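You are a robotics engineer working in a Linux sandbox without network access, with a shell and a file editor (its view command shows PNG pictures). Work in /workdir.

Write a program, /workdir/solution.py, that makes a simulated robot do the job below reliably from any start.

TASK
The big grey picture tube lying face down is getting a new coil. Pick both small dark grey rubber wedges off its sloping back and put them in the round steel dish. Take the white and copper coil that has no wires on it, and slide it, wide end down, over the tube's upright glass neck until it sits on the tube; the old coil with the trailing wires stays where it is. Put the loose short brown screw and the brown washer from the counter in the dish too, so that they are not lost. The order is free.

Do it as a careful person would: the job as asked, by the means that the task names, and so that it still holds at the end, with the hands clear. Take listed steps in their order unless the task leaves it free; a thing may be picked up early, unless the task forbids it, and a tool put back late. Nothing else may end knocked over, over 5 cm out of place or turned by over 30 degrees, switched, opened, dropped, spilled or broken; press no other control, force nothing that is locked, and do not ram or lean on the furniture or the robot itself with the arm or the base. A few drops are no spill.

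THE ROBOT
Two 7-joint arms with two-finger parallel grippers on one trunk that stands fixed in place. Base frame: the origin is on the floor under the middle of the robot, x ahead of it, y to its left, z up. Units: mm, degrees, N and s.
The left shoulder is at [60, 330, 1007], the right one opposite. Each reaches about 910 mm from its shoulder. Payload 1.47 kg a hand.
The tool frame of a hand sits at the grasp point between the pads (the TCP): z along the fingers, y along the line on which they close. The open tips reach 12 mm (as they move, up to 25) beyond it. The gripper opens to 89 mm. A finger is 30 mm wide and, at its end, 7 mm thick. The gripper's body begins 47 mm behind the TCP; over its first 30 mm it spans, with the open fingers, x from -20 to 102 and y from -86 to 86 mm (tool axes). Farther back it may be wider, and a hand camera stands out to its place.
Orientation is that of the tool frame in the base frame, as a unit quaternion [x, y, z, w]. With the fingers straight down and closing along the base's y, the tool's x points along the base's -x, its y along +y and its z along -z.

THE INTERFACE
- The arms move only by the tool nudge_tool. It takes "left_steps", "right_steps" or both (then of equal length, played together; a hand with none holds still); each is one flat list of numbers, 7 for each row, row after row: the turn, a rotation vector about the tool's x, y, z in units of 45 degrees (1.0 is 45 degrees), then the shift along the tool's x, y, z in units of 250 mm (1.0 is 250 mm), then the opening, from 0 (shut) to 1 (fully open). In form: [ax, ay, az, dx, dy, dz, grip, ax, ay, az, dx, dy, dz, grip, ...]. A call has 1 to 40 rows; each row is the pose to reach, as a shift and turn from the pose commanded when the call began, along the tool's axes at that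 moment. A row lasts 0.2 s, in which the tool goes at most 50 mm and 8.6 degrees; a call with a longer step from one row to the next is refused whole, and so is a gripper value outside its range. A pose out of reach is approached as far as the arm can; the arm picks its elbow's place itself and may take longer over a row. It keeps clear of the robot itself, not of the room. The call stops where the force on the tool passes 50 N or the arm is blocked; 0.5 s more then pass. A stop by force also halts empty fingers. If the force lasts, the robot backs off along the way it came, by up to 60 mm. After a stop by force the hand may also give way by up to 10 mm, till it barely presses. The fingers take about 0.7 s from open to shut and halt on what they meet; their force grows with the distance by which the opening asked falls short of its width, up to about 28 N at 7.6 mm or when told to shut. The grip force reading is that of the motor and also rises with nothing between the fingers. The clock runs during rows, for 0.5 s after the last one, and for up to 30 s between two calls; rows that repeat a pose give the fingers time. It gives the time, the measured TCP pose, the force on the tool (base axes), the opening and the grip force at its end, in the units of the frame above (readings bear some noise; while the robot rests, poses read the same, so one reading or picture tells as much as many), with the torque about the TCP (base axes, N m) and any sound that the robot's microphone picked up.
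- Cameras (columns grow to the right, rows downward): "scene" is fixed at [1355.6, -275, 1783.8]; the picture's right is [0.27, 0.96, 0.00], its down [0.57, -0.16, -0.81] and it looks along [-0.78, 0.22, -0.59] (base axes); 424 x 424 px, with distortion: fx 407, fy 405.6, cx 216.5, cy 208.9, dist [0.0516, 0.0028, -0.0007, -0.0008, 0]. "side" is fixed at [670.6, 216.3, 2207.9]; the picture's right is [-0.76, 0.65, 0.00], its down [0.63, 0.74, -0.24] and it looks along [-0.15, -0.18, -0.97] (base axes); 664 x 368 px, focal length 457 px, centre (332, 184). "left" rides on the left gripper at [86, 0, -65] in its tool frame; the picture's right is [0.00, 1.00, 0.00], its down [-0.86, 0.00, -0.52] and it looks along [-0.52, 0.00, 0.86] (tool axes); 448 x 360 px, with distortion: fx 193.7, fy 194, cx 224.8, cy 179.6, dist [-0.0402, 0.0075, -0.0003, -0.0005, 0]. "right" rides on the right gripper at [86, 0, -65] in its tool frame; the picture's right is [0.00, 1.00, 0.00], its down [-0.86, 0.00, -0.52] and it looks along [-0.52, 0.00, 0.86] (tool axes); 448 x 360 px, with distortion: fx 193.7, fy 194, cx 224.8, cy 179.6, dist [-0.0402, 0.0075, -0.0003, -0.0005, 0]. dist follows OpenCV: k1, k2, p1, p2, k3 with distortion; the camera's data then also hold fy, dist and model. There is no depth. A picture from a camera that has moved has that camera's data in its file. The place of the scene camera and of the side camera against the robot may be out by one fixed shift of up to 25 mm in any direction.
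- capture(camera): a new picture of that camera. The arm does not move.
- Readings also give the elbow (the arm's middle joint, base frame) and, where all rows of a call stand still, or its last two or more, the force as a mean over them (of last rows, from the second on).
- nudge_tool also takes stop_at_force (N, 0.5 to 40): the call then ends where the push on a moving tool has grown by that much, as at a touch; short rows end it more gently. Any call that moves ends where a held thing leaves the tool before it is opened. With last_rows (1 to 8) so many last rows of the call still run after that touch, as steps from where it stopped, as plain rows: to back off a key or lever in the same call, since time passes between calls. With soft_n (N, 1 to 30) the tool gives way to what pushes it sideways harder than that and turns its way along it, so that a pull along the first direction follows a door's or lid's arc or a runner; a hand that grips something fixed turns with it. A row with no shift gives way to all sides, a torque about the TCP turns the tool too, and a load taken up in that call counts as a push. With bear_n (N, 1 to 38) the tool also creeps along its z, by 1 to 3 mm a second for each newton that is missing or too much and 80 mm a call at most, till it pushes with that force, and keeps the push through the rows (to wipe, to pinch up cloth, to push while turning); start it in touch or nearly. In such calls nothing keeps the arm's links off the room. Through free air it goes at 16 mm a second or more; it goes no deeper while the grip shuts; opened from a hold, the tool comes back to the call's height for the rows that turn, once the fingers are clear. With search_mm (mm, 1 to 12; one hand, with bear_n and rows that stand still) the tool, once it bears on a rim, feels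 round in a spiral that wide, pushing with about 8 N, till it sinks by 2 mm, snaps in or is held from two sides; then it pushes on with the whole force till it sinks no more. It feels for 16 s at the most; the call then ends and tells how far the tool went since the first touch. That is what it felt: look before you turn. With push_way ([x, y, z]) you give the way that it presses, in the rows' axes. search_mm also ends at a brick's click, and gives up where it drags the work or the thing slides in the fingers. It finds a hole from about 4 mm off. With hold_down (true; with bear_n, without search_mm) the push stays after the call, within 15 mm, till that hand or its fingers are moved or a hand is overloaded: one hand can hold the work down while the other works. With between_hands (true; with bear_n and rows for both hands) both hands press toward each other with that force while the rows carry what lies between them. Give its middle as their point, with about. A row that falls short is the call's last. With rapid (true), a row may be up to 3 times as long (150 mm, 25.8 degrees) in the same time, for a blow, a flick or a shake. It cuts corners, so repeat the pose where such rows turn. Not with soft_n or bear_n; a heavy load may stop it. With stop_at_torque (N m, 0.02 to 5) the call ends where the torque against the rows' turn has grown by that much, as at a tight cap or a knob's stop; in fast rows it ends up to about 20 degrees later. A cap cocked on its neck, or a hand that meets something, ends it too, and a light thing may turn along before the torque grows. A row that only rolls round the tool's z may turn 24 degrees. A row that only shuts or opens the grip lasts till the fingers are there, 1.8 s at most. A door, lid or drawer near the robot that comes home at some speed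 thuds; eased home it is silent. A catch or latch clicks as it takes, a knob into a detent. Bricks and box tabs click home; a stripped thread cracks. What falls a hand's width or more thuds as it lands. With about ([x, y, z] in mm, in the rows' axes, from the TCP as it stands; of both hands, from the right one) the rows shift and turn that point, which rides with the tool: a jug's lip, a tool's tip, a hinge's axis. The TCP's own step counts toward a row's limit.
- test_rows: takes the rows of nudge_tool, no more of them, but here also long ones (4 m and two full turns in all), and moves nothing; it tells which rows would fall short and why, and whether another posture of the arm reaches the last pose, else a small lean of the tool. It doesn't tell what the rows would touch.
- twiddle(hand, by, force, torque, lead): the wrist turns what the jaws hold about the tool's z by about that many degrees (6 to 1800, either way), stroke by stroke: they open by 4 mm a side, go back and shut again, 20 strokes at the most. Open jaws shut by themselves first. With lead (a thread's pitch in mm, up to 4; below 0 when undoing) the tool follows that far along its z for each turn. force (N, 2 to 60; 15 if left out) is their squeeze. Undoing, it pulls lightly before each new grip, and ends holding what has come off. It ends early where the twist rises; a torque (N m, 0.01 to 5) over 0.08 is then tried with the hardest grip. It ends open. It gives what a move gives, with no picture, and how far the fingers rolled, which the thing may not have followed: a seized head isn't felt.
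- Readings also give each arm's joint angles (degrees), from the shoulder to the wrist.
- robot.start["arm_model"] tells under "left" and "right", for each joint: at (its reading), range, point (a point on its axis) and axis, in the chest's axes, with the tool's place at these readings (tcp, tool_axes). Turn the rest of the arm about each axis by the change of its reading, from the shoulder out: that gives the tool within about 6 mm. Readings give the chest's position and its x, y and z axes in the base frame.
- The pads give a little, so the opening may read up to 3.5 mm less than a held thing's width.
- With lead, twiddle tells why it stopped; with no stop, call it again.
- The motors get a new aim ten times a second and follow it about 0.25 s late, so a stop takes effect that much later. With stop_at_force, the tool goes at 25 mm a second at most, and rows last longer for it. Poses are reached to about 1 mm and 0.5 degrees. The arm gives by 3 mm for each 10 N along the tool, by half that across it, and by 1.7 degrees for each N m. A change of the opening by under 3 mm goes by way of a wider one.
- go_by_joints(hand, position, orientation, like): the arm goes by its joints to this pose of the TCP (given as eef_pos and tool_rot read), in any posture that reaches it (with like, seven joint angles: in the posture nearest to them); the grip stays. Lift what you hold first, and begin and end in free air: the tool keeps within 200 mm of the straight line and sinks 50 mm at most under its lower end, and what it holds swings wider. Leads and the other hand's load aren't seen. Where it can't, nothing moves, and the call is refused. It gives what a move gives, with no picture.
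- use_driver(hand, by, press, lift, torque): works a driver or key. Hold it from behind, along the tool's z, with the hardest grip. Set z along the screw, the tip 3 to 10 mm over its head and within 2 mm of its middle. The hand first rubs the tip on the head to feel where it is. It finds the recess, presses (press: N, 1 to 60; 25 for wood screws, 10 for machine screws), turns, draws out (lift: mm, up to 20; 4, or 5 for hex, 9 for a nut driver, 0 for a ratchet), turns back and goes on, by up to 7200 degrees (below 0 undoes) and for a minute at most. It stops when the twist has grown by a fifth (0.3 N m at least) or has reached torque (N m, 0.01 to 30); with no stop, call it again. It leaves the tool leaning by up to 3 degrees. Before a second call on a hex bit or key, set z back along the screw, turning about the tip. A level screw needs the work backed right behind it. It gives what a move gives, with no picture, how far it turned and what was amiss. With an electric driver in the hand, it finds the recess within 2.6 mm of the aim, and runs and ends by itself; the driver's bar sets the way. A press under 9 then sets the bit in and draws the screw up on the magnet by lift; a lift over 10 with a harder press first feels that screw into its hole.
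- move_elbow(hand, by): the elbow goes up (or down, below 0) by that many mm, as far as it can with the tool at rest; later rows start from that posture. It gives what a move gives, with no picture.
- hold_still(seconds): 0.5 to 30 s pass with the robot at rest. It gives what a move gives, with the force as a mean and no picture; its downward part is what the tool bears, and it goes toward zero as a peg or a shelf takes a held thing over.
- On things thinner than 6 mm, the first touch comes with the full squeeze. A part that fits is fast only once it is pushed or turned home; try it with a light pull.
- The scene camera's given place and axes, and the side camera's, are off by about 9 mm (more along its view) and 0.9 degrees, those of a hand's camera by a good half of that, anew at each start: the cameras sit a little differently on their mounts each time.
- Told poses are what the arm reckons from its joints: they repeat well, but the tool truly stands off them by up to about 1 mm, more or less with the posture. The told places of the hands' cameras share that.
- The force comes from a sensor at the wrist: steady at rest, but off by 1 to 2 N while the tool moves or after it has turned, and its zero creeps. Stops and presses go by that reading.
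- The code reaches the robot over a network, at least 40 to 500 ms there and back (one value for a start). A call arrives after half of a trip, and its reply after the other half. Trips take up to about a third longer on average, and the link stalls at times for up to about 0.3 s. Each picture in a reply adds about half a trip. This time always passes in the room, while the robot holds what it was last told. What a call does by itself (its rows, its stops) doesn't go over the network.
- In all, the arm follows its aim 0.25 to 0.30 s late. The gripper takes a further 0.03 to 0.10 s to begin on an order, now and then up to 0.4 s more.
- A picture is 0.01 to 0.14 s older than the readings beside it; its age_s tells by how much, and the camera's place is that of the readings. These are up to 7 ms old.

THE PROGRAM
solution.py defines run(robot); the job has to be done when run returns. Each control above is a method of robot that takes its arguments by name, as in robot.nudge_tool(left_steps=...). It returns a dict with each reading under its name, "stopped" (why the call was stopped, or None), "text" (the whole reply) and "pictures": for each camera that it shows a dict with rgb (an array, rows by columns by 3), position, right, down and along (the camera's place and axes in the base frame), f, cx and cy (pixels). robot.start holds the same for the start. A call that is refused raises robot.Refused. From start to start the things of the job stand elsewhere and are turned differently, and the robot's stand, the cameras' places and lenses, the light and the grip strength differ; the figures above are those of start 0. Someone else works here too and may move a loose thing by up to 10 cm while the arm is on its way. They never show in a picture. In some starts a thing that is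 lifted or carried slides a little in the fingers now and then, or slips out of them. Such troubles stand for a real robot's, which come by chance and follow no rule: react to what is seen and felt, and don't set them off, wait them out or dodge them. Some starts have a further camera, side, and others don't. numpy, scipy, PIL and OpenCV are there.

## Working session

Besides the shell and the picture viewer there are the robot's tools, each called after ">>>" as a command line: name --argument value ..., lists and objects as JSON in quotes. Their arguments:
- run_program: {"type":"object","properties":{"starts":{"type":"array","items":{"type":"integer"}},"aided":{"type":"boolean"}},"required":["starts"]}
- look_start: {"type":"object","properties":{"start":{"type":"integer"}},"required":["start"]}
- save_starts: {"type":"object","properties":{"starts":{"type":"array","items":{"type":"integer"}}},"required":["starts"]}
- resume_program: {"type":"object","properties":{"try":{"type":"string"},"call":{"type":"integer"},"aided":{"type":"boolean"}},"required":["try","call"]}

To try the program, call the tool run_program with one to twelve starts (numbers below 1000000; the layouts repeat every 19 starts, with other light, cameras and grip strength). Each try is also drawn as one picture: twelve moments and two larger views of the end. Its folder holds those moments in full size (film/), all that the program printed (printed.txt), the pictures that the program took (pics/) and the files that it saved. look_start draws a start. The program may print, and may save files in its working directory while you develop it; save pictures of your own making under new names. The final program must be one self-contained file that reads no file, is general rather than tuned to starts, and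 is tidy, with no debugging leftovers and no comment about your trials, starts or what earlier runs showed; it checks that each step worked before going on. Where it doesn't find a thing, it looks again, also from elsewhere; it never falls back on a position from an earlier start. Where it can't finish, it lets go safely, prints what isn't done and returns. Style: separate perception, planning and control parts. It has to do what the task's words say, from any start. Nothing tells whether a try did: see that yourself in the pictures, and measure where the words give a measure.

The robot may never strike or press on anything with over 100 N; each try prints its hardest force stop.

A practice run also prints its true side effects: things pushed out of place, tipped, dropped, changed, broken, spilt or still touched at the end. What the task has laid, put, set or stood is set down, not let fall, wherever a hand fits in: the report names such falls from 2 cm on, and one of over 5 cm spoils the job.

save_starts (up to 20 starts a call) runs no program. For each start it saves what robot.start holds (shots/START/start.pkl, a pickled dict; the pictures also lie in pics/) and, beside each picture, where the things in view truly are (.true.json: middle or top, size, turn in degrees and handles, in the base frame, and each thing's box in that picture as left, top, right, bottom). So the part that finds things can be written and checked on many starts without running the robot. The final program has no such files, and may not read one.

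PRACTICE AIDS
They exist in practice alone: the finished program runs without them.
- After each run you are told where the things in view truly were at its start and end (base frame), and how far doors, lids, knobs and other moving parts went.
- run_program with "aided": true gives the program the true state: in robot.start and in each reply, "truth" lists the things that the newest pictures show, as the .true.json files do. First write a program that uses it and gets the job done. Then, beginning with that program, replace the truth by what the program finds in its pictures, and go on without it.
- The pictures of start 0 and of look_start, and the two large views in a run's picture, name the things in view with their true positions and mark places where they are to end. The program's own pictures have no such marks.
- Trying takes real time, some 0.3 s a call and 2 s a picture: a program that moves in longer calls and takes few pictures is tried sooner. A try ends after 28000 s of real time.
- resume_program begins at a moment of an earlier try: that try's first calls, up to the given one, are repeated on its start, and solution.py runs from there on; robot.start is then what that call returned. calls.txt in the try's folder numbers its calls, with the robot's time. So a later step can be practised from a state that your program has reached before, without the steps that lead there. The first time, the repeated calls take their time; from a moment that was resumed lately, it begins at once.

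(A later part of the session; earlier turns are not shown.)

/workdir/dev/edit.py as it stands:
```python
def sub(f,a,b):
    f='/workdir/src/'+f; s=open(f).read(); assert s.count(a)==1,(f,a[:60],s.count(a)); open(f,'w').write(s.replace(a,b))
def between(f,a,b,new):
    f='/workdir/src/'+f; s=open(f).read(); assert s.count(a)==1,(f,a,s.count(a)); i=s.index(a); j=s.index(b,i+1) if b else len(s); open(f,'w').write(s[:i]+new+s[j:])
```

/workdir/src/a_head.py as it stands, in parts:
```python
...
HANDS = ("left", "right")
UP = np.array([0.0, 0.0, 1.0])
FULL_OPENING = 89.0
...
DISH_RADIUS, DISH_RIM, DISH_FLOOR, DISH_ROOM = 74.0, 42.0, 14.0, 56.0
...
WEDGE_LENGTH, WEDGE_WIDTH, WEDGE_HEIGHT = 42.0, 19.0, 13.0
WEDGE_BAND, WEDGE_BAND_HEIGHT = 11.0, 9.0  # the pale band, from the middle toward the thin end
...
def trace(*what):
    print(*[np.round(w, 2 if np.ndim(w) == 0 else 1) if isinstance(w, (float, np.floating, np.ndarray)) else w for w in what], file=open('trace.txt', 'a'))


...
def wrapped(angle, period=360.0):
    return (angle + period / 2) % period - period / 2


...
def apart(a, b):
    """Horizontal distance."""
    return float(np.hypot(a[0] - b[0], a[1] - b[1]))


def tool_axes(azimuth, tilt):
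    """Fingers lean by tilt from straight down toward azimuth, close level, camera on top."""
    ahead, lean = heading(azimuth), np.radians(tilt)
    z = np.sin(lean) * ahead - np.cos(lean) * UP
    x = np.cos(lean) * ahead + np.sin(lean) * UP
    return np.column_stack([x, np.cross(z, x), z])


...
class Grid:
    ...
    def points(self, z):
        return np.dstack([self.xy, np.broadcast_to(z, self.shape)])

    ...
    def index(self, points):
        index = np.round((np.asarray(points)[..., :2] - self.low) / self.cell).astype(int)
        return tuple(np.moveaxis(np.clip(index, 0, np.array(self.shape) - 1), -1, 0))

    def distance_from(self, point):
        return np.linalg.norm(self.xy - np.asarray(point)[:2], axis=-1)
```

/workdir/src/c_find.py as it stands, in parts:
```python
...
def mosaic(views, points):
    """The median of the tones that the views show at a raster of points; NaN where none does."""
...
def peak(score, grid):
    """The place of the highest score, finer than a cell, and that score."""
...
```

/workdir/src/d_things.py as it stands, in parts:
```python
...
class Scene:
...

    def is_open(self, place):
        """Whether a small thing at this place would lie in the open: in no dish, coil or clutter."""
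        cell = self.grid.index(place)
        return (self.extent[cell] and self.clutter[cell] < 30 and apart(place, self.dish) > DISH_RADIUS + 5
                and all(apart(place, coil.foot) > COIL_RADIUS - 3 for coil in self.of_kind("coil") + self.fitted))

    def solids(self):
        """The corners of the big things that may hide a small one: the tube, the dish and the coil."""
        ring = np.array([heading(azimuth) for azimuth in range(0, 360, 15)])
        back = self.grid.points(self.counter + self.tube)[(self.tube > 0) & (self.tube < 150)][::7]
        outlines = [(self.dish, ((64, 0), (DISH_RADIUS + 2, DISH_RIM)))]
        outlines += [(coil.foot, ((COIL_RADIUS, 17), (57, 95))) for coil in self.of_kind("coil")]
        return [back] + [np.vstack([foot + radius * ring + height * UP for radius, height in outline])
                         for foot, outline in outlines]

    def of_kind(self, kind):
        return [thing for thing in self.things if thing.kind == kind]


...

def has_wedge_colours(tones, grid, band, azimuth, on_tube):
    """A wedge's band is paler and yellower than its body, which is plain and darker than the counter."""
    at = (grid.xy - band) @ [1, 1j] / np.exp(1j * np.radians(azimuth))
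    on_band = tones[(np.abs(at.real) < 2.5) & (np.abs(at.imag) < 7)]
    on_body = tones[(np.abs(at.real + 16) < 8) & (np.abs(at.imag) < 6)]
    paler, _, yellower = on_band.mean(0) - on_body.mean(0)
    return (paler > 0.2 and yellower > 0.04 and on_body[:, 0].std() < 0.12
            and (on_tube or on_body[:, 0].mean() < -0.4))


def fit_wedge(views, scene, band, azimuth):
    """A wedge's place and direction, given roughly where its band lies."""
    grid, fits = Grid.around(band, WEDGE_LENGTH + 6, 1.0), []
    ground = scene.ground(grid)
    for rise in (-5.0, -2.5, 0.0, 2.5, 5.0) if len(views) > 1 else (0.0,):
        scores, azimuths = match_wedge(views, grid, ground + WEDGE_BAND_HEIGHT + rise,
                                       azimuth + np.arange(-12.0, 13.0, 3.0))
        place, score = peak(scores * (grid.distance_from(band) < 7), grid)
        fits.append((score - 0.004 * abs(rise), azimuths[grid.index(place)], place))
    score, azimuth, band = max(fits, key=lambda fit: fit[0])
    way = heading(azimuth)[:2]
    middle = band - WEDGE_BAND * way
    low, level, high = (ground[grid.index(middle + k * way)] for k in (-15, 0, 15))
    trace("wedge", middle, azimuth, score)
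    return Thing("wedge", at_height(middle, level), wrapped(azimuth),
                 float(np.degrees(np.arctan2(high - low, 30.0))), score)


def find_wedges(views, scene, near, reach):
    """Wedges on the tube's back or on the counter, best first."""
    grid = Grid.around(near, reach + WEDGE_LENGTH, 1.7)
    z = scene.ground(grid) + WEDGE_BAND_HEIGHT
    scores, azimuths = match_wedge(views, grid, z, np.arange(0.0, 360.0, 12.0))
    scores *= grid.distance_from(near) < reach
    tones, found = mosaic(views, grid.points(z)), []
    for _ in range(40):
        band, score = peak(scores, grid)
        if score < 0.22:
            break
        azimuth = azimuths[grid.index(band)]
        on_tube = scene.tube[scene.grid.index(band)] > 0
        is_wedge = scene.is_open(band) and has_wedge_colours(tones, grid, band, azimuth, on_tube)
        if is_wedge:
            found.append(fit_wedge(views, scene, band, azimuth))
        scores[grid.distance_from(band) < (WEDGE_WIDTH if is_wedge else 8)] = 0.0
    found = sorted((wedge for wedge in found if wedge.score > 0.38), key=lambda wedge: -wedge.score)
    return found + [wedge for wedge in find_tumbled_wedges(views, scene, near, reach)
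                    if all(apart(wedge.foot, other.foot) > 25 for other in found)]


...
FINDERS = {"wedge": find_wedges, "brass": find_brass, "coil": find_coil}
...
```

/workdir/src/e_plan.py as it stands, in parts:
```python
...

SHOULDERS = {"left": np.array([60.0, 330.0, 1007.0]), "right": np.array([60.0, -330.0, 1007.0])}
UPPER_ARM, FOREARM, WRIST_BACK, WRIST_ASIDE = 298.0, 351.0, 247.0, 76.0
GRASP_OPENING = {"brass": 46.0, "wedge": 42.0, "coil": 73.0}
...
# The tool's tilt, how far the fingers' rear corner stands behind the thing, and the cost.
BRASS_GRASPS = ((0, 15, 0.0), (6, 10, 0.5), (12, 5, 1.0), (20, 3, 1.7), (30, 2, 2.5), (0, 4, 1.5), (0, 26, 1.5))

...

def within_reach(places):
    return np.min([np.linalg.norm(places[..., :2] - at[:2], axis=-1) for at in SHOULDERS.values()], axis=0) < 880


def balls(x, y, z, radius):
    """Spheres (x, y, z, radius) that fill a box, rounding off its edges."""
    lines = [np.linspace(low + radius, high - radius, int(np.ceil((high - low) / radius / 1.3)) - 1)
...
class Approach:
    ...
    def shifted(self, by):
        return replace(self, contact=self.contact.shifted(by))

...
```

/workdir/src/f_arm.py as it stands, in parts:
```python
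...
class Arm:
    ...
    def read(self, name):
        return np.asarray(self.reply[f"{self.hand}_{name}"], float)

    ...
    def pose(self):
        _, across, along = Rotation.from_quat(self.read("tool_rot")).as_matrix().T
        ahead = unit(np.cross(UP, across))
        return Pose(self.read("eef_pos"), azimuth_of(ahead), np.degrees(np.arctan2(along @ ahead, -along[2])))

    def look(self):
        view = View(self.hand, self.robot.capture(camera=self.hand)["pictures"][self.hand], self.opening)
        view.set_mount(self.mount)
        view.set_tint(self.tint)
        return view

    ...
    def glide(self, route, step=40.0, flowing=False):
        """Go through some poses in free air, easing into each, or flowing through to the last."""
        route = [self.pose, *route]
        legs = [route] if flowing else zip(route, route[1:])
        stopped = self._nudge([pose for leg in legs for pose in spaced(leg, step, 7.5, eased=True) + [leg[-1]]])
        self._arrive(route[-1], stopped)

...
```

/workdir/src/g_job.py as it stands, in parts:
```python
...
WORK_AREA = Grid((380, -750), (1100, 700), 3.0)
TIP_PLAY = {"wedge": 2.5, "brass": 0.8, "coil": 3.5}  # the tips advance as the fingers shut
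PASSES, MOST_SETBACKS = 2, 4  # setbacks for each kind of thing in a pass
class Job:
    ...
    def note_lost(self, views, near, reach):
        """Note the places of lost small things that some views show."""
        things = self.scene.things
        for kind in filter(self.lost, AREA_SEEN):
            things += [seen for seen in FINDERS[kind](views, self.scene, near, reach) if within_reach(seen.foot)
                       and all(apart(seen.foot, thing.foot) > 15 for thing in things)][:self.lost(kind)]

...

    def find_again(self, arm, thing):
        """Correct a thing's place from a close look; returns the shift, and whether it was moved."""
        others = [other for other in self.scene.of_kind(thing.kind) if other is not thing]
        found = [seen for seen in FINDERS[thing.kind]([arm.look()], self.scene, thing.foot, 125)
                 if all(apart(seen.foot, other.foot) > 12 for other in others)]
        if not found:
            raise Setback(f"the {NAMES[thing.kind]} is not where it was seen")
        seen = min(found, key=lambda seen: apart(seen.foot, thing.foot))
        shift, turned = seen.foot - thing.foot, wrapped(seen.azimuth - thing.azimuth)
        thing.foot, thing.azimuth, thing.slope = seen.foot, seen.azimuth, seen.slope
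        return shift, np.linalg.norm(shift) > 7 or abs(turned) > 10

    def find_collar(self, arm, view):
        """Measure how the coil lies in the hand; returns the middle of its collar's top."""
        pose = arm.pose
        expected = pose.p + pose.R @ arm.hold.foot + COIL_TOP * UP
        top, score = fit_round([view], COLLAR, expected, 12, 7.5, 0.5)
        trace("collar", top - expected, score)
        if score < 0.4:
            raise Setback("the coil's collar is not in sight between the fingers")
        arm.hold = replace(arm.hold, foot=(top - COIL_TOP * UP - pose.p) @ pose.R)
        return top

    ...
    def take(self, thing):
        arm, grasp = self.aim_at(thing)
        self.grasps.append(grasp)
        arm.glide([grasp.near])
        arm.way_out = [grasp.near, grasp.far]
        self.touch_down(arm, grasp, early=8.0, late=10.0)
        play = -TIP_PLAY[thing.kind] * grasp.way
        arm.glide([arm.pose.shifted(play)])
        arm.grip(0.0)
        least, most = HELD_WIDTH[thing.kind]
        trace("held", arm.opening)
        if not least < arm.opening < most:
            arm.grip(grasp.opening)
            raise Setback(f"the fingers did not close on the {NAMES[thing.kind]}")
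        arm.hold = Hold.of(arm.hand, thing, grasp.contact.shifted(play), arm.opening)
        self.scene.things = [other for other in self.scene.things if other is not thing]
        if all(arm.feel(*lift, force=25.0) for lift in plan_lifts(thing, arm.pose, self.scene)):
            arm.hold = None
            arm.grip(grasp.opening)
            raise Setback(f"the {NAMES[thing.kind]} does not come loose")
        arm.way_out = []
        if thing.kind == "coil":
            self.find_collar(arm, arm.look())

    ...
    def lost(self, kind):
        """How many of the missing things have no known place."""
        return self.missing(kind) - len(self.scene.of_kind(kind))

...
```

```bash
cd /workdir && grep -B4 -A1 "coil slipped" runs/032_start37/trace.txt | cut -c1-130; grep -B3 "slipped" runs/032_start36/trace.txt runs/032_start46/trace.txt | cut -c1-140
cat > /tmp/e.py <<'E'
exec(open('/workdir/dev/edit.py').read())
between('d_things.py','def has_wedge_colours(','def fit_wedge(','''def has_wedge_colours(tones, grid, middle, azimuth):
    """A wedge's band is paler and yellower than its body, which is plain and darker than the counter."""
    at = (grid.xy - middle[:2]) @ [1, 1j] / np.exp(1j * np.radians(azimuth))
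    band, body = (tones[(np.abs(at.real - along) < length / 2) & (np.abs(at.imag) < 6)]
                  for along, length in ((WEDGE_BAND, 5), (-5, 16)))
    if not len(band) or not len(body):
        return False
    paler, _, yellower = np.median(band, axis=0) - np.median(body, axis=0)
    low, level, high = np.percentile(body[:, 0], (25, 50, 75))
    return 0.25 < paler < 1.0 and yellower > 0.07 and high - low < 0.32 and level < -0.5


''')
between('d_things.py','''    tones, found = mosaic(views, grid.points(z)), []''','''    return found + [wedge for wedge in find_tumbled''','''    tones, found = mosaic(views, grid.points(z)), []
    for _ in range(24):
        band, score = peak(scores, grid)
        if score < 0.25:
            break
        wedge = fit_wedge(views, scene, band, azimuths[grid.index(band)])
        is_wedge = (wedge.score > 0.42 and scene.is_open(wedge.foot)
                    and has_wedge_colours(tones, grid, wedge.foot, wedge.azimuth))
        trace("wedge", wedge.foot, wedge.azimuth, wedge.score) if is_wedge else None
        found += [wedge] * bool(is_wedge)
        scores[grid.distance_from(band) < (WEDGE_WIDTH if is_wedge else 12)] = 0.0
    found.sort(key=lambda wedge: -wedge.score)
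''')
sub('d_things.py','''    scores *= grid.distance_from(near) < reach
''','''    scores *= (grid.distance_from(near) < reach) & within_reach(grid.xy) & scene.is_open(grid.xy)
''')
sub('d_things.py','''        is_wedge = (wedge.score > 0.42 and scene.is_open(wedge.foot)
                    and has_wedge_colours(tones, grid, wedge.foot, wedge.azimuth))''','''        is_wedge = wedge.score > 0.42 and has_wedge_colours(tones, grid, wedge.foot, wedge.azimuth)''')
sub('d_things.py','''    trace("wedge", middle, azimuth, score)
''','')
between('d_things.py','''    def is_open(self, place):''','''    def solids(self)''','''    def is_open(self, places):
        """Whether small things at some places would lie in reach, and in no dish, coil or clutter."""
        cells = self.grid.index(places)
        free = self.extent[cells] & (self.clutter[cells] < 30) & within_reach(places)
        for foot in [self.dish] + [coil.foot for coil in self.of_kind("coil") + self.fitted]:
            free &= np.linalg.norm(places[..., :2] - foot[:2], axis=-1) > DISH_RADIUS
        return free

''')
sub('d_things.py',' & within_reach(grid.xy) & scene.is_open(grid.xy)',' & scene.is_open(grid.xy)')
sub('g_job.py','''            things += [seen for seen in FINDERS[kind](views, self.scene, near, reach) if within_reach(seen.foot)
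                       and all(apart(seen.foot, thing.foot) > 15 for thing in things)][:self.lost(kind)]''','''            things += [seen for seen in FINDERS[kind](views, self.scene, near, reach)
                       if all(apart(seen.foot, thing.foot) > 15 for thing in things)][:self.lost(kind)]''')
# reach belongs with the geometry
sub('e_plan.py','''def within_reach(places):
    return np.min([np.linalg.norm(places[..., :2] - at[:2], axis=-1) for at in SHOULDERS.values()], axis=0) < 880


''','')
sub('e_plan.py','''SHOULDERS = {"left": np.array([60.0, 330.0, 1007.0]), "right": np.array([60.0, -330.0, 1007.0])}
''','')
sub('a_head.py','''UP = np.array''','''SHOULDERS = {"left": np.array([60.0, 330.0, 1007.0]), "right": np.array([60.0, -330.0, 1007.0])}
UP = np.array''')
sub('a_head.py','''def tool_axes(azimuth, tilt):''','''def within_reach(places):
    spans = [np.linalg.norm(places[..., :2] - at[:2], axis=-1) for at in SHOULDERS.values()]
    return np.min(spans, axis=0) < 880


def tool_axes(azimuth, tilt):''')
sub('e_plan.py','((0, 15, 0.0), (6, 10, 0.5), (12, 5, 1.0),','((0, 15, 0.0), (6, 6, 0.5), (12, 4, 1.0),')
sub('g_job.py','"brass": 0.8,','"brass": 0.0,')
sub('g_job.py','''        arm.glide([arm.pose.shifted(play)])
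''','''        if play.any():
            arm.glide([arm.pose.shifted(play)])
''')
between('g_job.py','''    def find_again(self, arm, thing):''','''    def find_collar(''','''    def find_again(self, arm, thing):
        """Correct a thing's place from a close look; returns the shift, or None if it is not seen."""
        others = [other for other in self.scene.of_kind(thing.kind) if other is not thing]
        found = [seen for seen in FINDERS[thing.kind]([arm.look()], self.scene, thing.foot, 125)
                 if all(apart(seen.foot, other.foot) > 12 for other in others)]
        if not found:
            return None
        seen = min(found, key=lambda seen: apart(seen.foot, thing.foot))
        shift = seen.foot - thing.foot
        if np.linalg.norm(shift) > 7 or abs(wrapped(seen.azimuth - thing.azimuth)) > 10:
            shift = None
        thing.foot, thing.azimuth, thing.slope = seen.foot, seen.azimuth, seen.slope
        return shift

''')
E
sed -i '/^between(.g_job.py.,...    def find_again/,$d' /tmp/e.py; python3 /tmp/e.py
```

```text
   l [ 780.9 -192.8 1036.4] -36 65 51.5 [ 0.  -0.2 -4.3] 
snap 50 take t 274.8
collar [-0.6  1.4  0. ] 0.94
   l [ 761.1  -81.7 1103.1] -28 66 0.0 [-0.3  0.4  0.8] stopped in row 14 (left hand): the held thing left the tool; the commanded
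Setback: the coil slipped out of the fingers.
   l [ 361.3  400.8 1349.7] 0 45 69.1 [0.  0.1 0.8] 
runs/032_start36/trace.txt-   r [ 620.9  198.4 1094. ] 72 36 18.8 [-0.1 -0.1 -0.1] 
runs/032_start36/trace.txt-store [535.5 -67.  943.6] 28.95 20.28 -1.0
runs/032_start36/trace.txt-   r [534.8 -67.2 984.4] 29 20 0.0 [-0.4  0.4 -0.5] 
runs/032_start36/trace.txt:Setback: the rubber wedge slipped out of the fingers.
--
runs/032_start46/trace.txt-   r [ 723.2 -337.4  979.7] 45 6 25.7 [0.1 0.5 0. ] 
runs/032_start46/trace.txt-store [ 554.6 -187.8  937.4] -43.72 6.0 -0.13
runs/032_start46/trace.txt-   r [ 595.4 -220.8  978.3] -23 6 0.0 [-0.1  1.3  0.6] stopped in row 14 (right hand): the held thing left the to
runs/032_start46/trace.txt:Setback: the screw or washer slipped out of the fingers.
```

```bash
cd /workdir && wc -l src/*.py && cat src/a_head.py src/b_view.py
```

```text
  174 src/a_head.py
  183 src/b_view.py
  111 src/c_find.py
  298 src/d_things.py
  380 src/e_plan.py
  123 src/f_arm.py
  418 src/g_job.py
 1687 total
"""Fit the spare deflection coil on a picture tube and clear the small parts into the dish.

The file has four parts: geometry, perception (what stands where, from the hand cameras),
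planning (which hand, which grasp, which way) and control (moves, checks and retries).
Lengths are in mm, forces in N and angles in degrees, in the robot's base frame.
"""
import copy
import itertools
from dataclasses import dataclass, field, replace

import cv2
import numpy as np
from scipy import ndimage, optimize
from scipy.spatial.transform import Rotation

HANDS = ("left", "right")
SHOULDERS = {"left": np.array([60.0, 330.0, 1007.0]), "right": np.array([60.0, -330.0, 1007.0])}
UP = np.array([0.0, 0.0, 1.0])
FULL_OPENING = 89.0
WANTED = {"wedge": 2, "coil": 1, "brass": 2}  # in the order of the work
NAMES = {"wedge": "rubber wedge", "coil": "coil", "brass": "screw or washer"}

# Sizes of the things of the job; heights count from the thing's own foot.
DISH_RADIUS, DISH_RIM, DISH_FLOOR, DISH_ROOM = 74.0, 42.0, 14.0, 56.0
COIL_RADIUS, COIL_BOARD, COIL_TOP = 83.0, 87.5, 109.5
WEDGE_LENGTH, WEDGE_WIDTH, WEDGE_HEIGHT = 42.0, 19.0, 13.0
WEDGE_BAND, WEDGE_BAND_HEIGHT = 11.0, 9.0  # the pale band, from the middle toward the thin end
AREA_SEEN = {"wedge": 1080.0, "brass": 450.0}  # from above, in square mm
NECK_HEIGHT, TUBE_SIZE = 332.0, (495.0, 405.0)
SEATED_DEPTH = 67.0  # of the collar's top under the neck's tip, once the coil sits on the tube
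TUBE_PROFILE = np.array([(0, NECK_HEIGHT), (15, NECK_HEIGHT), (16, 240), (30, 200), (50, 168),
                         (70, 149), (150, 126), (200, 104), (245, 78), (300, 50)]).T

# Round marks as concentric edges: radius, sense (1 is brighter outside, 0 is either) and weight.
NECK_TIP = ((3.0, 1, 0.65), (6.5, -1, 0.35))
KNUCKLE_SCREW = ((3.25, -1, 0.5), (4.5, 1, 0.5))
COLLAR = ((15.0, 1, 0.6), (18.5, -1, 0.4))
DISH_RIM_EDGE = ((72.5, 1, 0.3), (73.5, 0, 0.35))
DISH_FLOOR_EDGE = ((62.0, 0, 0.35),)


def trace(*what):
    print(*[np.round(w, 2 if np.ndim(w) == 0 else 1) if isinstance(w, (float, np.floating, np.ndarray)) else w for w in what], file=open('trace.txt', 'a'))


# ======================================================================================
# Geometry
# ======================================================================================

def unit(v):
    v = np.asarray(v, float)
    return v / np.linalg.norm(v, axis=-1, keepdims=True)


def turn(rotvec):
    return cv2.Rodrigues(np.asarray(rotvec, float))[0]


def turn_between(a, b):
    """Rotation vector, in the axes of a, that takes orientation a to b."""
    return Rotation.from_matrix(a.T @ b).as_rotvec()


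def heading(azimuth):
    return np.array([np.cos(np.radians(azimuth)), np.sin(np.radians(azimuth)), 0.0])


def azimuth_of(v):
    return float(np.degrees(np.arctan2(v[1], v[0])))


def wrapped(angle, period=360.0):
    return (angle + period / 2) % period - period / 2


def at_height(point, z):
    return np.array([point[0], point[1], z], float)


def apart(a, b):
    """Horizontal distance."""
    return float(np.hypot(a[0] - b[0], a[1] - b[1]))


def within_reach(places):
    spans = [np.linalg.norm(places[..., :2] - at[:2], axis=-1) for at in SHOULDERS.values()]
    return np.min(spans, axis=0) < 880


def tool_axes(azimuth, tilt):
    """Fingers lean by tilt from straight down toward azimuth, close level, camera on top."""
    ahead, lean = heading(azimuth), np.radians(tilt)
    z = np.sin(lean) * ahead - np.cos(lean) * UP
    x = np.cos(lean) * ahead + np.sin(lean) * UP
    return np.column_stack([x, np.cross(z, x), z])


def tip_reach(opening):
    """How far the finger tips stand beyond the TCP; they swing on 55 mm links."""
    swing = 35.5 - (FULL_OPENING - opening) / 2
    return float(np.sqrt(55.0 ** 2 - swing ** 2) - 30.0)


def tip_drop(opening, tilt):
    """How far the lowest corner of the fingers lies under the TCP."""
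    lean = np.radians(tilt)
    return tip_reach(opening) * np.cos(lean) + 15.0 * abs(np.sin(lean))


@dataclass(frozen=True)
class Pose:
    """A place of the TCP, with the tool turned as in tool_axes."""
    p: np.ndarray
    azimuth: float
    tilt: float

    @property
    def R(self):
        return tool_axes(self.azimuth, self.tilt)

    def shifted(self, by):
        return Pose(self.p + by, self.azimuth, self.tilt)

    def toward(self, other, share):
        return Pose(self.p + share * (other.p - self.p),
                    self.azimuth + share * (other.azimuth - self.azimuth),
                    self.tilt + share * (other.tilt - self.tilt))

    def tipped(self, pivot, angle):
        """Turned about a level axis through a pivot, so that the tilt grows by an angle."""
        axis = np.cross(heading(self.azimuth), UP)
        p = pivot + turn(np.radians(angle) * axis) @ (self.p - pivot)
        return Pose(p, self.azimuth, self.tilt + angle)

    def steps_to(self, other, length, angle):
        """How far another pose is, counted in steps of at most this length and angle."""
        swing = np.hypot(other.azimuth - self.azimuth, other.tilt - self.tilt)
        return max(np.linalg.norm(other.p - self.p) / length, swing / angle, 1e-6)


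def spaced(route, length, angle, eased=False):
    """Poses along a route after its first, in equal steps or gathering and losing speed."""
    steps = np.cumsum([0.0] + [a.steps_to(b, length, angle) for a, b in zip(route, route[1:])])
    shares = np.linspace(0, 1, 1 + int(np.ceil(steps[-1] * (1.5 if eased else 1.0))))[1:]
    shares = shares ** 2 * (3 - 2 * shares) if eased else shares
    places = np.interp(shares * steps[-1], steps, np.arange(len(route)))
    legs = np.minimum(places.astype(int), len(route) - 2)
    return [route[leg].toward(route[leg + 1], place - leg) for leg, place in zip(legs, places)]


class Grid:
    """A level raster: rows run along the base's x, columns along its y."""

    def __init__(self, low, high, cell):
        self.low, self.cell = np.asarray(low, float)[:2], cell
        self.shape = tuple(np.ceil((np.asarray(high)[:2] - self.low) / cell).astype(int) + 1)
        self.xy = self.low + cell * np.stack(np.indices(self.shape), -1)

    @classmethod
    def around(cls, point, reach, cell):
        return cls(np.asarray(point)[:2] - reach, np.asarray(point)[:2] + reach, cell)

    def points(self, z):
        return np.dstack([self.xy, np.broadcast_to(z, self.shape)])

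    def place(self, index):
        return self.low + self.cell * np.asarray(index, float)

    def index(self, points):
        index = np.round((np.asarray(points)[..., :2] - self.low) / self.cell).astype(int)
        return tuple(np.moveaxis(np.clip(index, 0, np.array(self.shape) - 1), -1, 0))

    def distance_from(self, point):
        return np.linalg.norm(self.xy - np.asarray(point)[:2], axis=-1)


# ======================================================================================
# Perception
# ======================================================================================

CAMERA_AT = np.array([86.0, 0.0, -65.0])  # in the tool frame
CAMERA_AXES = np.array([[0.0, 1.0, 0.0], [-0.856, 0.0, -0.517], [-0.517, 0.0, 0.856]]).T
KNUCKLES = np.array([[15.0, -9.4, -23.1], [15.0, 10.15, -23.1]])  # screws on the shut fingers


class View:
    """A hand camera's picture, with the camera's place corrected for how it is mounted."""

    def __init__(self, hand, picture, opening):
        self.hand, self.opening = hand, opening
        self.rgb = np.ascontiguousarray(picture["rgb"])
        self.focal = np.array([picture["f"], picture.get("fy", picture["f"])])
        self.centre = np.array([picture["cx"], picture["cy"]])
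        self.dist = np.asarray(picture.get("dist", np.zeros(5)), float)
        axes = np.column_stack([picture[k] for k in ("right", "down", "along")])
        self.told_p = np.asarray(picture["position"], float)
        self.told_R = Rotation.from_matrix(axes).as_matrix()
        self.set_mount(np.zeros(6))
        self.set_tint(np.ones(3))

    def corrected(self, mount):
        """The camera's place and axes, given a shift and a turn in its own axes."""
        return self.told_p + self.told_R @ mount[:3], self.told_R @ turn(mount[3:])

    def set_mount(self, mount):
        self.p, self.R = self.corrected(mount)
        self._mask_hand(margin=4.0 if np.any(mount) else 11.0)

    def set_tint(self, tint):
        """Tones are logs of brightness, redness and yellowness; the lit counter has about 0, 0, 0."""
        r, g, b = np.log(self.rgb / np.asarray(tint) + 8.0).transpose(2, 0, 1)
        light, red, yellow = (r + g) / 2, r - g, (r + g) / 2 - b
        counter_hue = (np.abs(red) < 0.06) & (np.abs(yellow) < 0.1)
        level = np.percentile(light[counter_hue] if counter_hue.sum() > 2000 else light, 75)
        self.tones = np.dstack([light - level, red, yellow]).astype(np.float32)

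    def project(self, points):
        local = (np.asarray(points, float) - self.p) @ self.R
        flat = np.clip(local[..., :2] / np.maximum(local[..., 2:], 1.0), -2.0, 2.0)
        x, y = flat[..., 0], flat[..., 1]
        k1, k2, p1, p2, k3 = self.dist
        r2 = x * x + y * y
        radial = 1 + r2 * (k1 + r2 * (k2 + r2 * k3))
        bent = np.stack([x * radial + 2 * p1 * x * y + p2 * (r2 + 2 * x * x),
                         y * radial + 2 * p2 * x * y + p1 * (r2 + 2 * y * y)], -1)
        return np.where(local[..., 2:] > 1.0, bent * self.focal + self.centre, -1e3)

    def local_rays(self, pixels):
        flat = (np.asarray(pixels, float).reshape(-1, 1, 2) - self.centre) / self.focal
        flat = cv2.undistortPoints(flat, np.eye(3), self.dist)[:, 0]
        return unit(np.column_stack([flat, np.ones(len(flat))]))

    def sample(self, points, image=None):
        """The tones seen at a raster of points, and which of the points are in view."""
        uv = self.project(points).astype(np.float32)
        image = self.tones if image is None else image
        values = cv2.remap(image, uv[..., 0], uv[..., 1], cv2.INTER_CUBIC,
                           borderMode=cv2.BORDER_REPLICATE)
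        return values, cv2.remap(self.clear, uv[..., 0], uv[..., 1], cv2.INTER_NEAREST) > 0

    def slide_to(self, point, z):
        """The point at height z that lies on the same line of sight."""
        return self.p + (point - self.p) * (z - self.p[2]) / (point[2] - self.p[2])

    def of_the_hand(self):
        """The same picture, placed in the frame of the tool's y, z and x."""
        view = copy.copy(self)
        view.p, view.R = np.roll(CAMERA_AT, -1), np.roll(CAMERA_AXES, -1, axis=0)
        view.clear = np.ones_like(self.clear)
        return view

    def past(self, solids):
        """The same picture, less what some convex solids, each given by its corners, cover."""
        view = copy.copy(self)
        view.clear = self.clear.copy()
        for corners in solids:
            pixels = self.project(corners[(corners - self.p) @ self.R[:, 2] > 1.0])
            if len(pixels):
                cv2.fillConvexPoly(view.clear, cv2.convexHull(np.round(pixels).astype(np.int32)), 0)
        return view

    def _mask_hand(self, margin):
        """Mark as clear the pixels that the fingers, their links and the gripper's body leave free."""
        half, tip = self.opening / 2, tip_reach(self.opening)
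        parts = [[(x, y, z) for x in (-22, 22) for y in (-52, 52) for z in (-50, -68)]]
        for side in (-1, 1):
            parts.append([(x, side * (half + y), tip + z) for x in (-15, 15)
                          for y, z in ((0, 0), (7, 0), (0, -42), (13, -42))])
            parts.append([(x, side * y, z) for x in (-15, 15) for y, z in
                          ((half + 3, tip - 38), (half + 32, tip - 50), (12, -62), (58, -68))])
        to_base = self.told_R @ CAMERA_AXES.T
        self.clear = np.pad(np.ones(np.array(self.rgb.shape[:2]) - 2, np.uint8), 1)
        mask = self.past([(np.array(corners) - CAMERA_AT) @ to_base.T + self.told_p for corners in parts]).clear
        self.clear = (ndimage.distance_transform_edt(mask) > margin).astype(np.uint8)


def match_features(views):
    """Features seen in two views: the views' numbers and the lines of sight, in camera axes."""
    sift, matcher = cv2.SIFT_create(contrastThreshold=0.015), cv2.BFMatcher()
    features = {}
    for number, view in enumerate(views):
        keys, descriptors = sift.detectAndCompute(cv2.cvtColor(view.rgb, cv2.COLOR_RGB2GRAY),
                                                  view.clear)
        if len(keys) > 2:
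            features[number] = view.local_rays(np.array([key.pt for key in keys]) - 0.25), descriptors
    matches = [((i, j), (features[i][0][best.queryIdx], features[j][0][best.trainIdx]))
               for i, j in itertools.combinations(features, 2)
               for best, second in matcher.knnMatch(features[i][1], features[j][1], k=2)
               if best.distance < 0.78 * second.distance]
    return np.array([numbers for numbers, _ in matches]), np.array([rays for _, rays in matches])


def cross_rays(p, a, q, b):
    """Where rays a from p and b from q pass each other: points, miss (pixels), and validity."""
    normal, base = np.cross(a, b), unit(q - p)
    sine = np.maximum(np.linalg.norm(normal, axis=1), 1e-6)
    s = np.sum(np.cross(q - p, b) * normal, axis=1) / sine ** 2
    t = np.sum(np.cross(q - p, a) * normal, axis=1) / sine ** 2
    spread = np.hypot(np.linalg.norm(np.cross(base, a), axis=1),
                      np.linalg.norm(np.cross(base, b), axis=1))
    miss = 200.0 * np.sum(normal * base, axis=1) / spread
    valid = (s > 80) & (t > 80) & (s < 1500) & (sine > 0.12)
    return (p + s[:, None] * a + q + t[:, None] * b) / 2, miss, valid


def sight_knuckles(views):
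    """Lines of sight (in camera axes) to the two knuckle screws of one shut hand; or None."""
    views, middle = [view.of_the_hand() for view in views], np.roll(KNUCKLES.mean(0), -1)
    grid = Grid.around(middle, 28, 0.3)
    scores = match_round(views, KNUCKLE_SCREW, grid, middle[2])
    first, _ = peak(scores, grid)
    second, _ = peak(scores * (np.abs(grid.distance_from(first) - 19.5) < 4), grid)
    screws, fits = zip(*(fit_round(views, KNUCKLE_SCREW, at_height(place, middle[2]), 1.5, 9, 0.2)
                         for place in sorted((first, second), key=lambda place: place[0])))
    return unit(np.array(screws) - views[0].p) @ views[0].R if min(fits) > 0.5 else None


def calibrate(views):
    """Find how each camera sits on its hand, and how each view departs from its told pose.

    Lines of sight to the same feature have to meet, and those to the knuckles to hit them.
    Corrects the views; returns the mounts and the features' places.
    """
    numbers, rays = match_features(views)
    knuckles = {hand: sight_knuckles([view for view in views if view.hand == hand]) for hand in HANDS}
    spreads = np.array([[5.0] * 3 + [0.008] * 3] * len(HANDS) + [[0.7] * 3 + [0.0013] * 3] * len(views))

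    def corrections(x):
        """The mounts, and for each view its mount with its own departure."""
        shifts = x.reshape(-1, 6) * spreads
        mounts = dict(zip(HANDS, shifts))
        return mounts, [mounts[view.hand] + own for view, own in zip(views, shifts[len(HANDS):])]

    def crossings(x):
        at, axes = map(np.array, zip(*map(View.corrected, views, corrections(x)[1])))
        sights = np.einsum("nkij,nkj->kni", axes[numbers], rays)
        return cross_rays(at[numbers[:, 0]], sights[0], at[numbers[:, 1]], sights[1])

    def misfits(x, use, tolerance):
        miss = crossings(x)[1][use]
        parts = [miss / np.sqrt(1 + np.abs(miss) / tolerance) / 0.3, x]
        for hand, mount in corrections(x)[0].items():
            if knuckles[hand] is not None:
                sights = unit(((KNUCKLES - CAMERA_AT) @ CAMERA_AXES - mount[:3]) @ turn(mount[3:]))
                parts.append(np.ravel(sights - knuckles[hand]) / 0.001)
        return np.concatenate(parts)

    x = optimize.least_squares(misfits, np.zeros(spreads.size), args=([], 1.0)).x
    for gate in (8.0, 3.0, 1.5):
        _, miss, valid = crossings(x)
        x = optimize.least_squares(misfits, x, args=(valid & (np.abs(miss) < gate), gate / 4),
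                                   ftol=1e-4).x
    mounts, own_mounts = corrections(x)
    for view, mount in zip(views, own_mounts):
        view.set_mount(mount)
    points, miss, valid = crossings(x)
    return mounts, points[valid & (np.abs(miss) < 0.8)]
```

```bash
cd /workdir && cat src/c_find.py
```

```text
def counter_height(points):
    """The counter is the level on which most features within arm's height lie."""
    z = points[(points[:, 2] > 500) & (points[:, 2] < 1200), 2]
    level = z[np.argmax((np.abs(z[:, None] - z) < 3.0).sum(1))]
    return float(np.median(z[np.abs(z - level) < 5.0]))


def counter_tint(views, points):
    """The colour that the counter, the commonest bright surface, has in one camera."""
    colours = np.concatenate([c[seen] for c, seen in
                              (v.sample(points, v.rgb.astype(np.float32)) for v in views)])
    bright = colours[colours.sum(1) > np.median(colours.sum(1))]
    return np.median(bright / bright.mean(1, keepdims=True), axis=0)


def blur(image, sigma):
    return cv2.GaussianBlur(np.asarray(image, np.float32), (0, 0), sigma)


def disc(radius):
    size = 2 * int(round(radius)) + 1
    return cv2.getStructuringElement(cv2.MORPH_ELLIPSE, (size, size))


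def mosaic(views, points):
    """The median of the tones that the views show at a raster of points; NaN where none does."""
    layers = []
    for view in views:
        tones, seen = view.sample(points)
        layers.append(np.where(seen[..., None], tones, np.nan))
    layers = np.sort(layers, axis=0)
    count = np.maximum(np.isfinite(layers).sum(0, keepdims=True), 1)
    middle = [np.take_along_axis(layers, k, 0)[0] for k in ((count - 1) // 2, count // 2)]
    return (middle[0] + middle[1]) / 2


def blobs(mask, grid):
    """The cells of each connected patch of a mask, as places, largest patch first."""
    labels, count = ndimage.label(mask)
    return sorted((grid.xy[labels == k] for k in range(1, count + 1)), key=len, reverse=True)


def steps_seen(view, grid, z, faint=0.04):
    """Brightness steps at height z, as complex numbers of size up to 1, and how sharp the view is."""
    points = grid.points(z)
    light, seen = view.sample(points, view.tones[..., 0])
    pixel = np.linalg.norm(points[grid.shape[0] // 2, grid.shape[1] // 2] - view.p) / view.focal[0]
    along_x, along_y = np.gradient(blur(light, max(0.7, 0.4 * pixel / grid.cell)))
    step = (along_x + 1j * along_y) * np.float32(max(1.0, pixel / grid.cell))
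    return step / np.hypot(np.abs(step), faint), seen / np.float32(pixel)


def edge_field(views, grid, z):
    """The steps averaged over the views: as they are, and squared so that either sense counts.

    The third raster tells how well each cell is in view.
    """
    steps, weights = map(np.array, zip(*(steps_seen(view, grid, z) for view in views)))
    weights = weights / np.maximum(weights.sum(0), 0.5 * weights.sum(0).max() + 1e-9)
    return (weights * steps).sum(0), (weights * steps ** 2).sum(0), weights.sum(0)


def correlate(field_, kernel):
    return sum(cv2.filter2D(part(field_).astype(np.float32), -1, part(kernel).astype(np.float32),
                            borderType=cv2.BORDER_CONSTANT) for part in (np.real, np.imag))


def offsets(reach, cell):
    """Complex offsets x + iy of the cells of a kernel."""
    line = cell * np.arange(-np.ceil(reach / cell), np.ceil(reach / cell) + 1)
    return line[:, None] + 1j * line


def peak(score, grid):
    """The place of the highest score, finer than a cell, and that score."""
    index = np.array(np.unravel_index(np.argmax(score), score.shape))
    padded, shift = np.pad(score, 1, mode="edge"), []
    for step in np.eye(2, dtype=int):
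        low, top, high = (padded[tuple(index + 1 + k * step)] for k in (-1, 0, 1))
        shift.append(0.5 * (high - low) / max(2 * top - low - high, 1e-9))
    return grid.place(index + shift), float(score.max())


def match_round(views, edges, grid, z, least_seen=1.0):
    """For each cell, how well the views show a level round mark about it at height z.

    Hidden parts of the mark do not count against it while a share of least_seen is in view.
    """
    signed, either, seen = edge_field(views, grid, z)
    at, score = offsets(edges[-1][0] + 2 * grid.cell, grid.cell), 0.0
    outward = np.exp(1j * np.angle(at))
    for radius, sense, weight in edges:
        ring = np.exp(-0.5 * ((np.abs(at) - radius) / (0.7 * grid.cell)) ** 2)
        ring /= ring.sum()
        match = (sense * correlate(signed, ring * outward) if sense else
                 correlate(either, ring * outward ** 2))
        score += weight * match / (np.maximum(correlate(seen, ring), least_seen) if least_seen < 1 else 1)
    return score


def fit_round(views, edges, guess, reach, rise, cell):
    """The centre of a round mark within reach of a guess and rise of its height, and its score."""
    fits = []
    for z in guess[2] + np.arange(-rise, rise + 0.1, 1.5):
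        centre = np.mean([view.slide_to(guess, z) for view in views], axis=0)
        grid = Grid.around(centre, reach + edges[-1][0] + 3 * cell, cell)
        place, score = peak(match_round(views, edges, grid, z) * (grid.distance_from(centre) < reach), grid)
        fits.append((at_height(place, z), score))
    return max(fits, key=lambda fit: fit[1])
```

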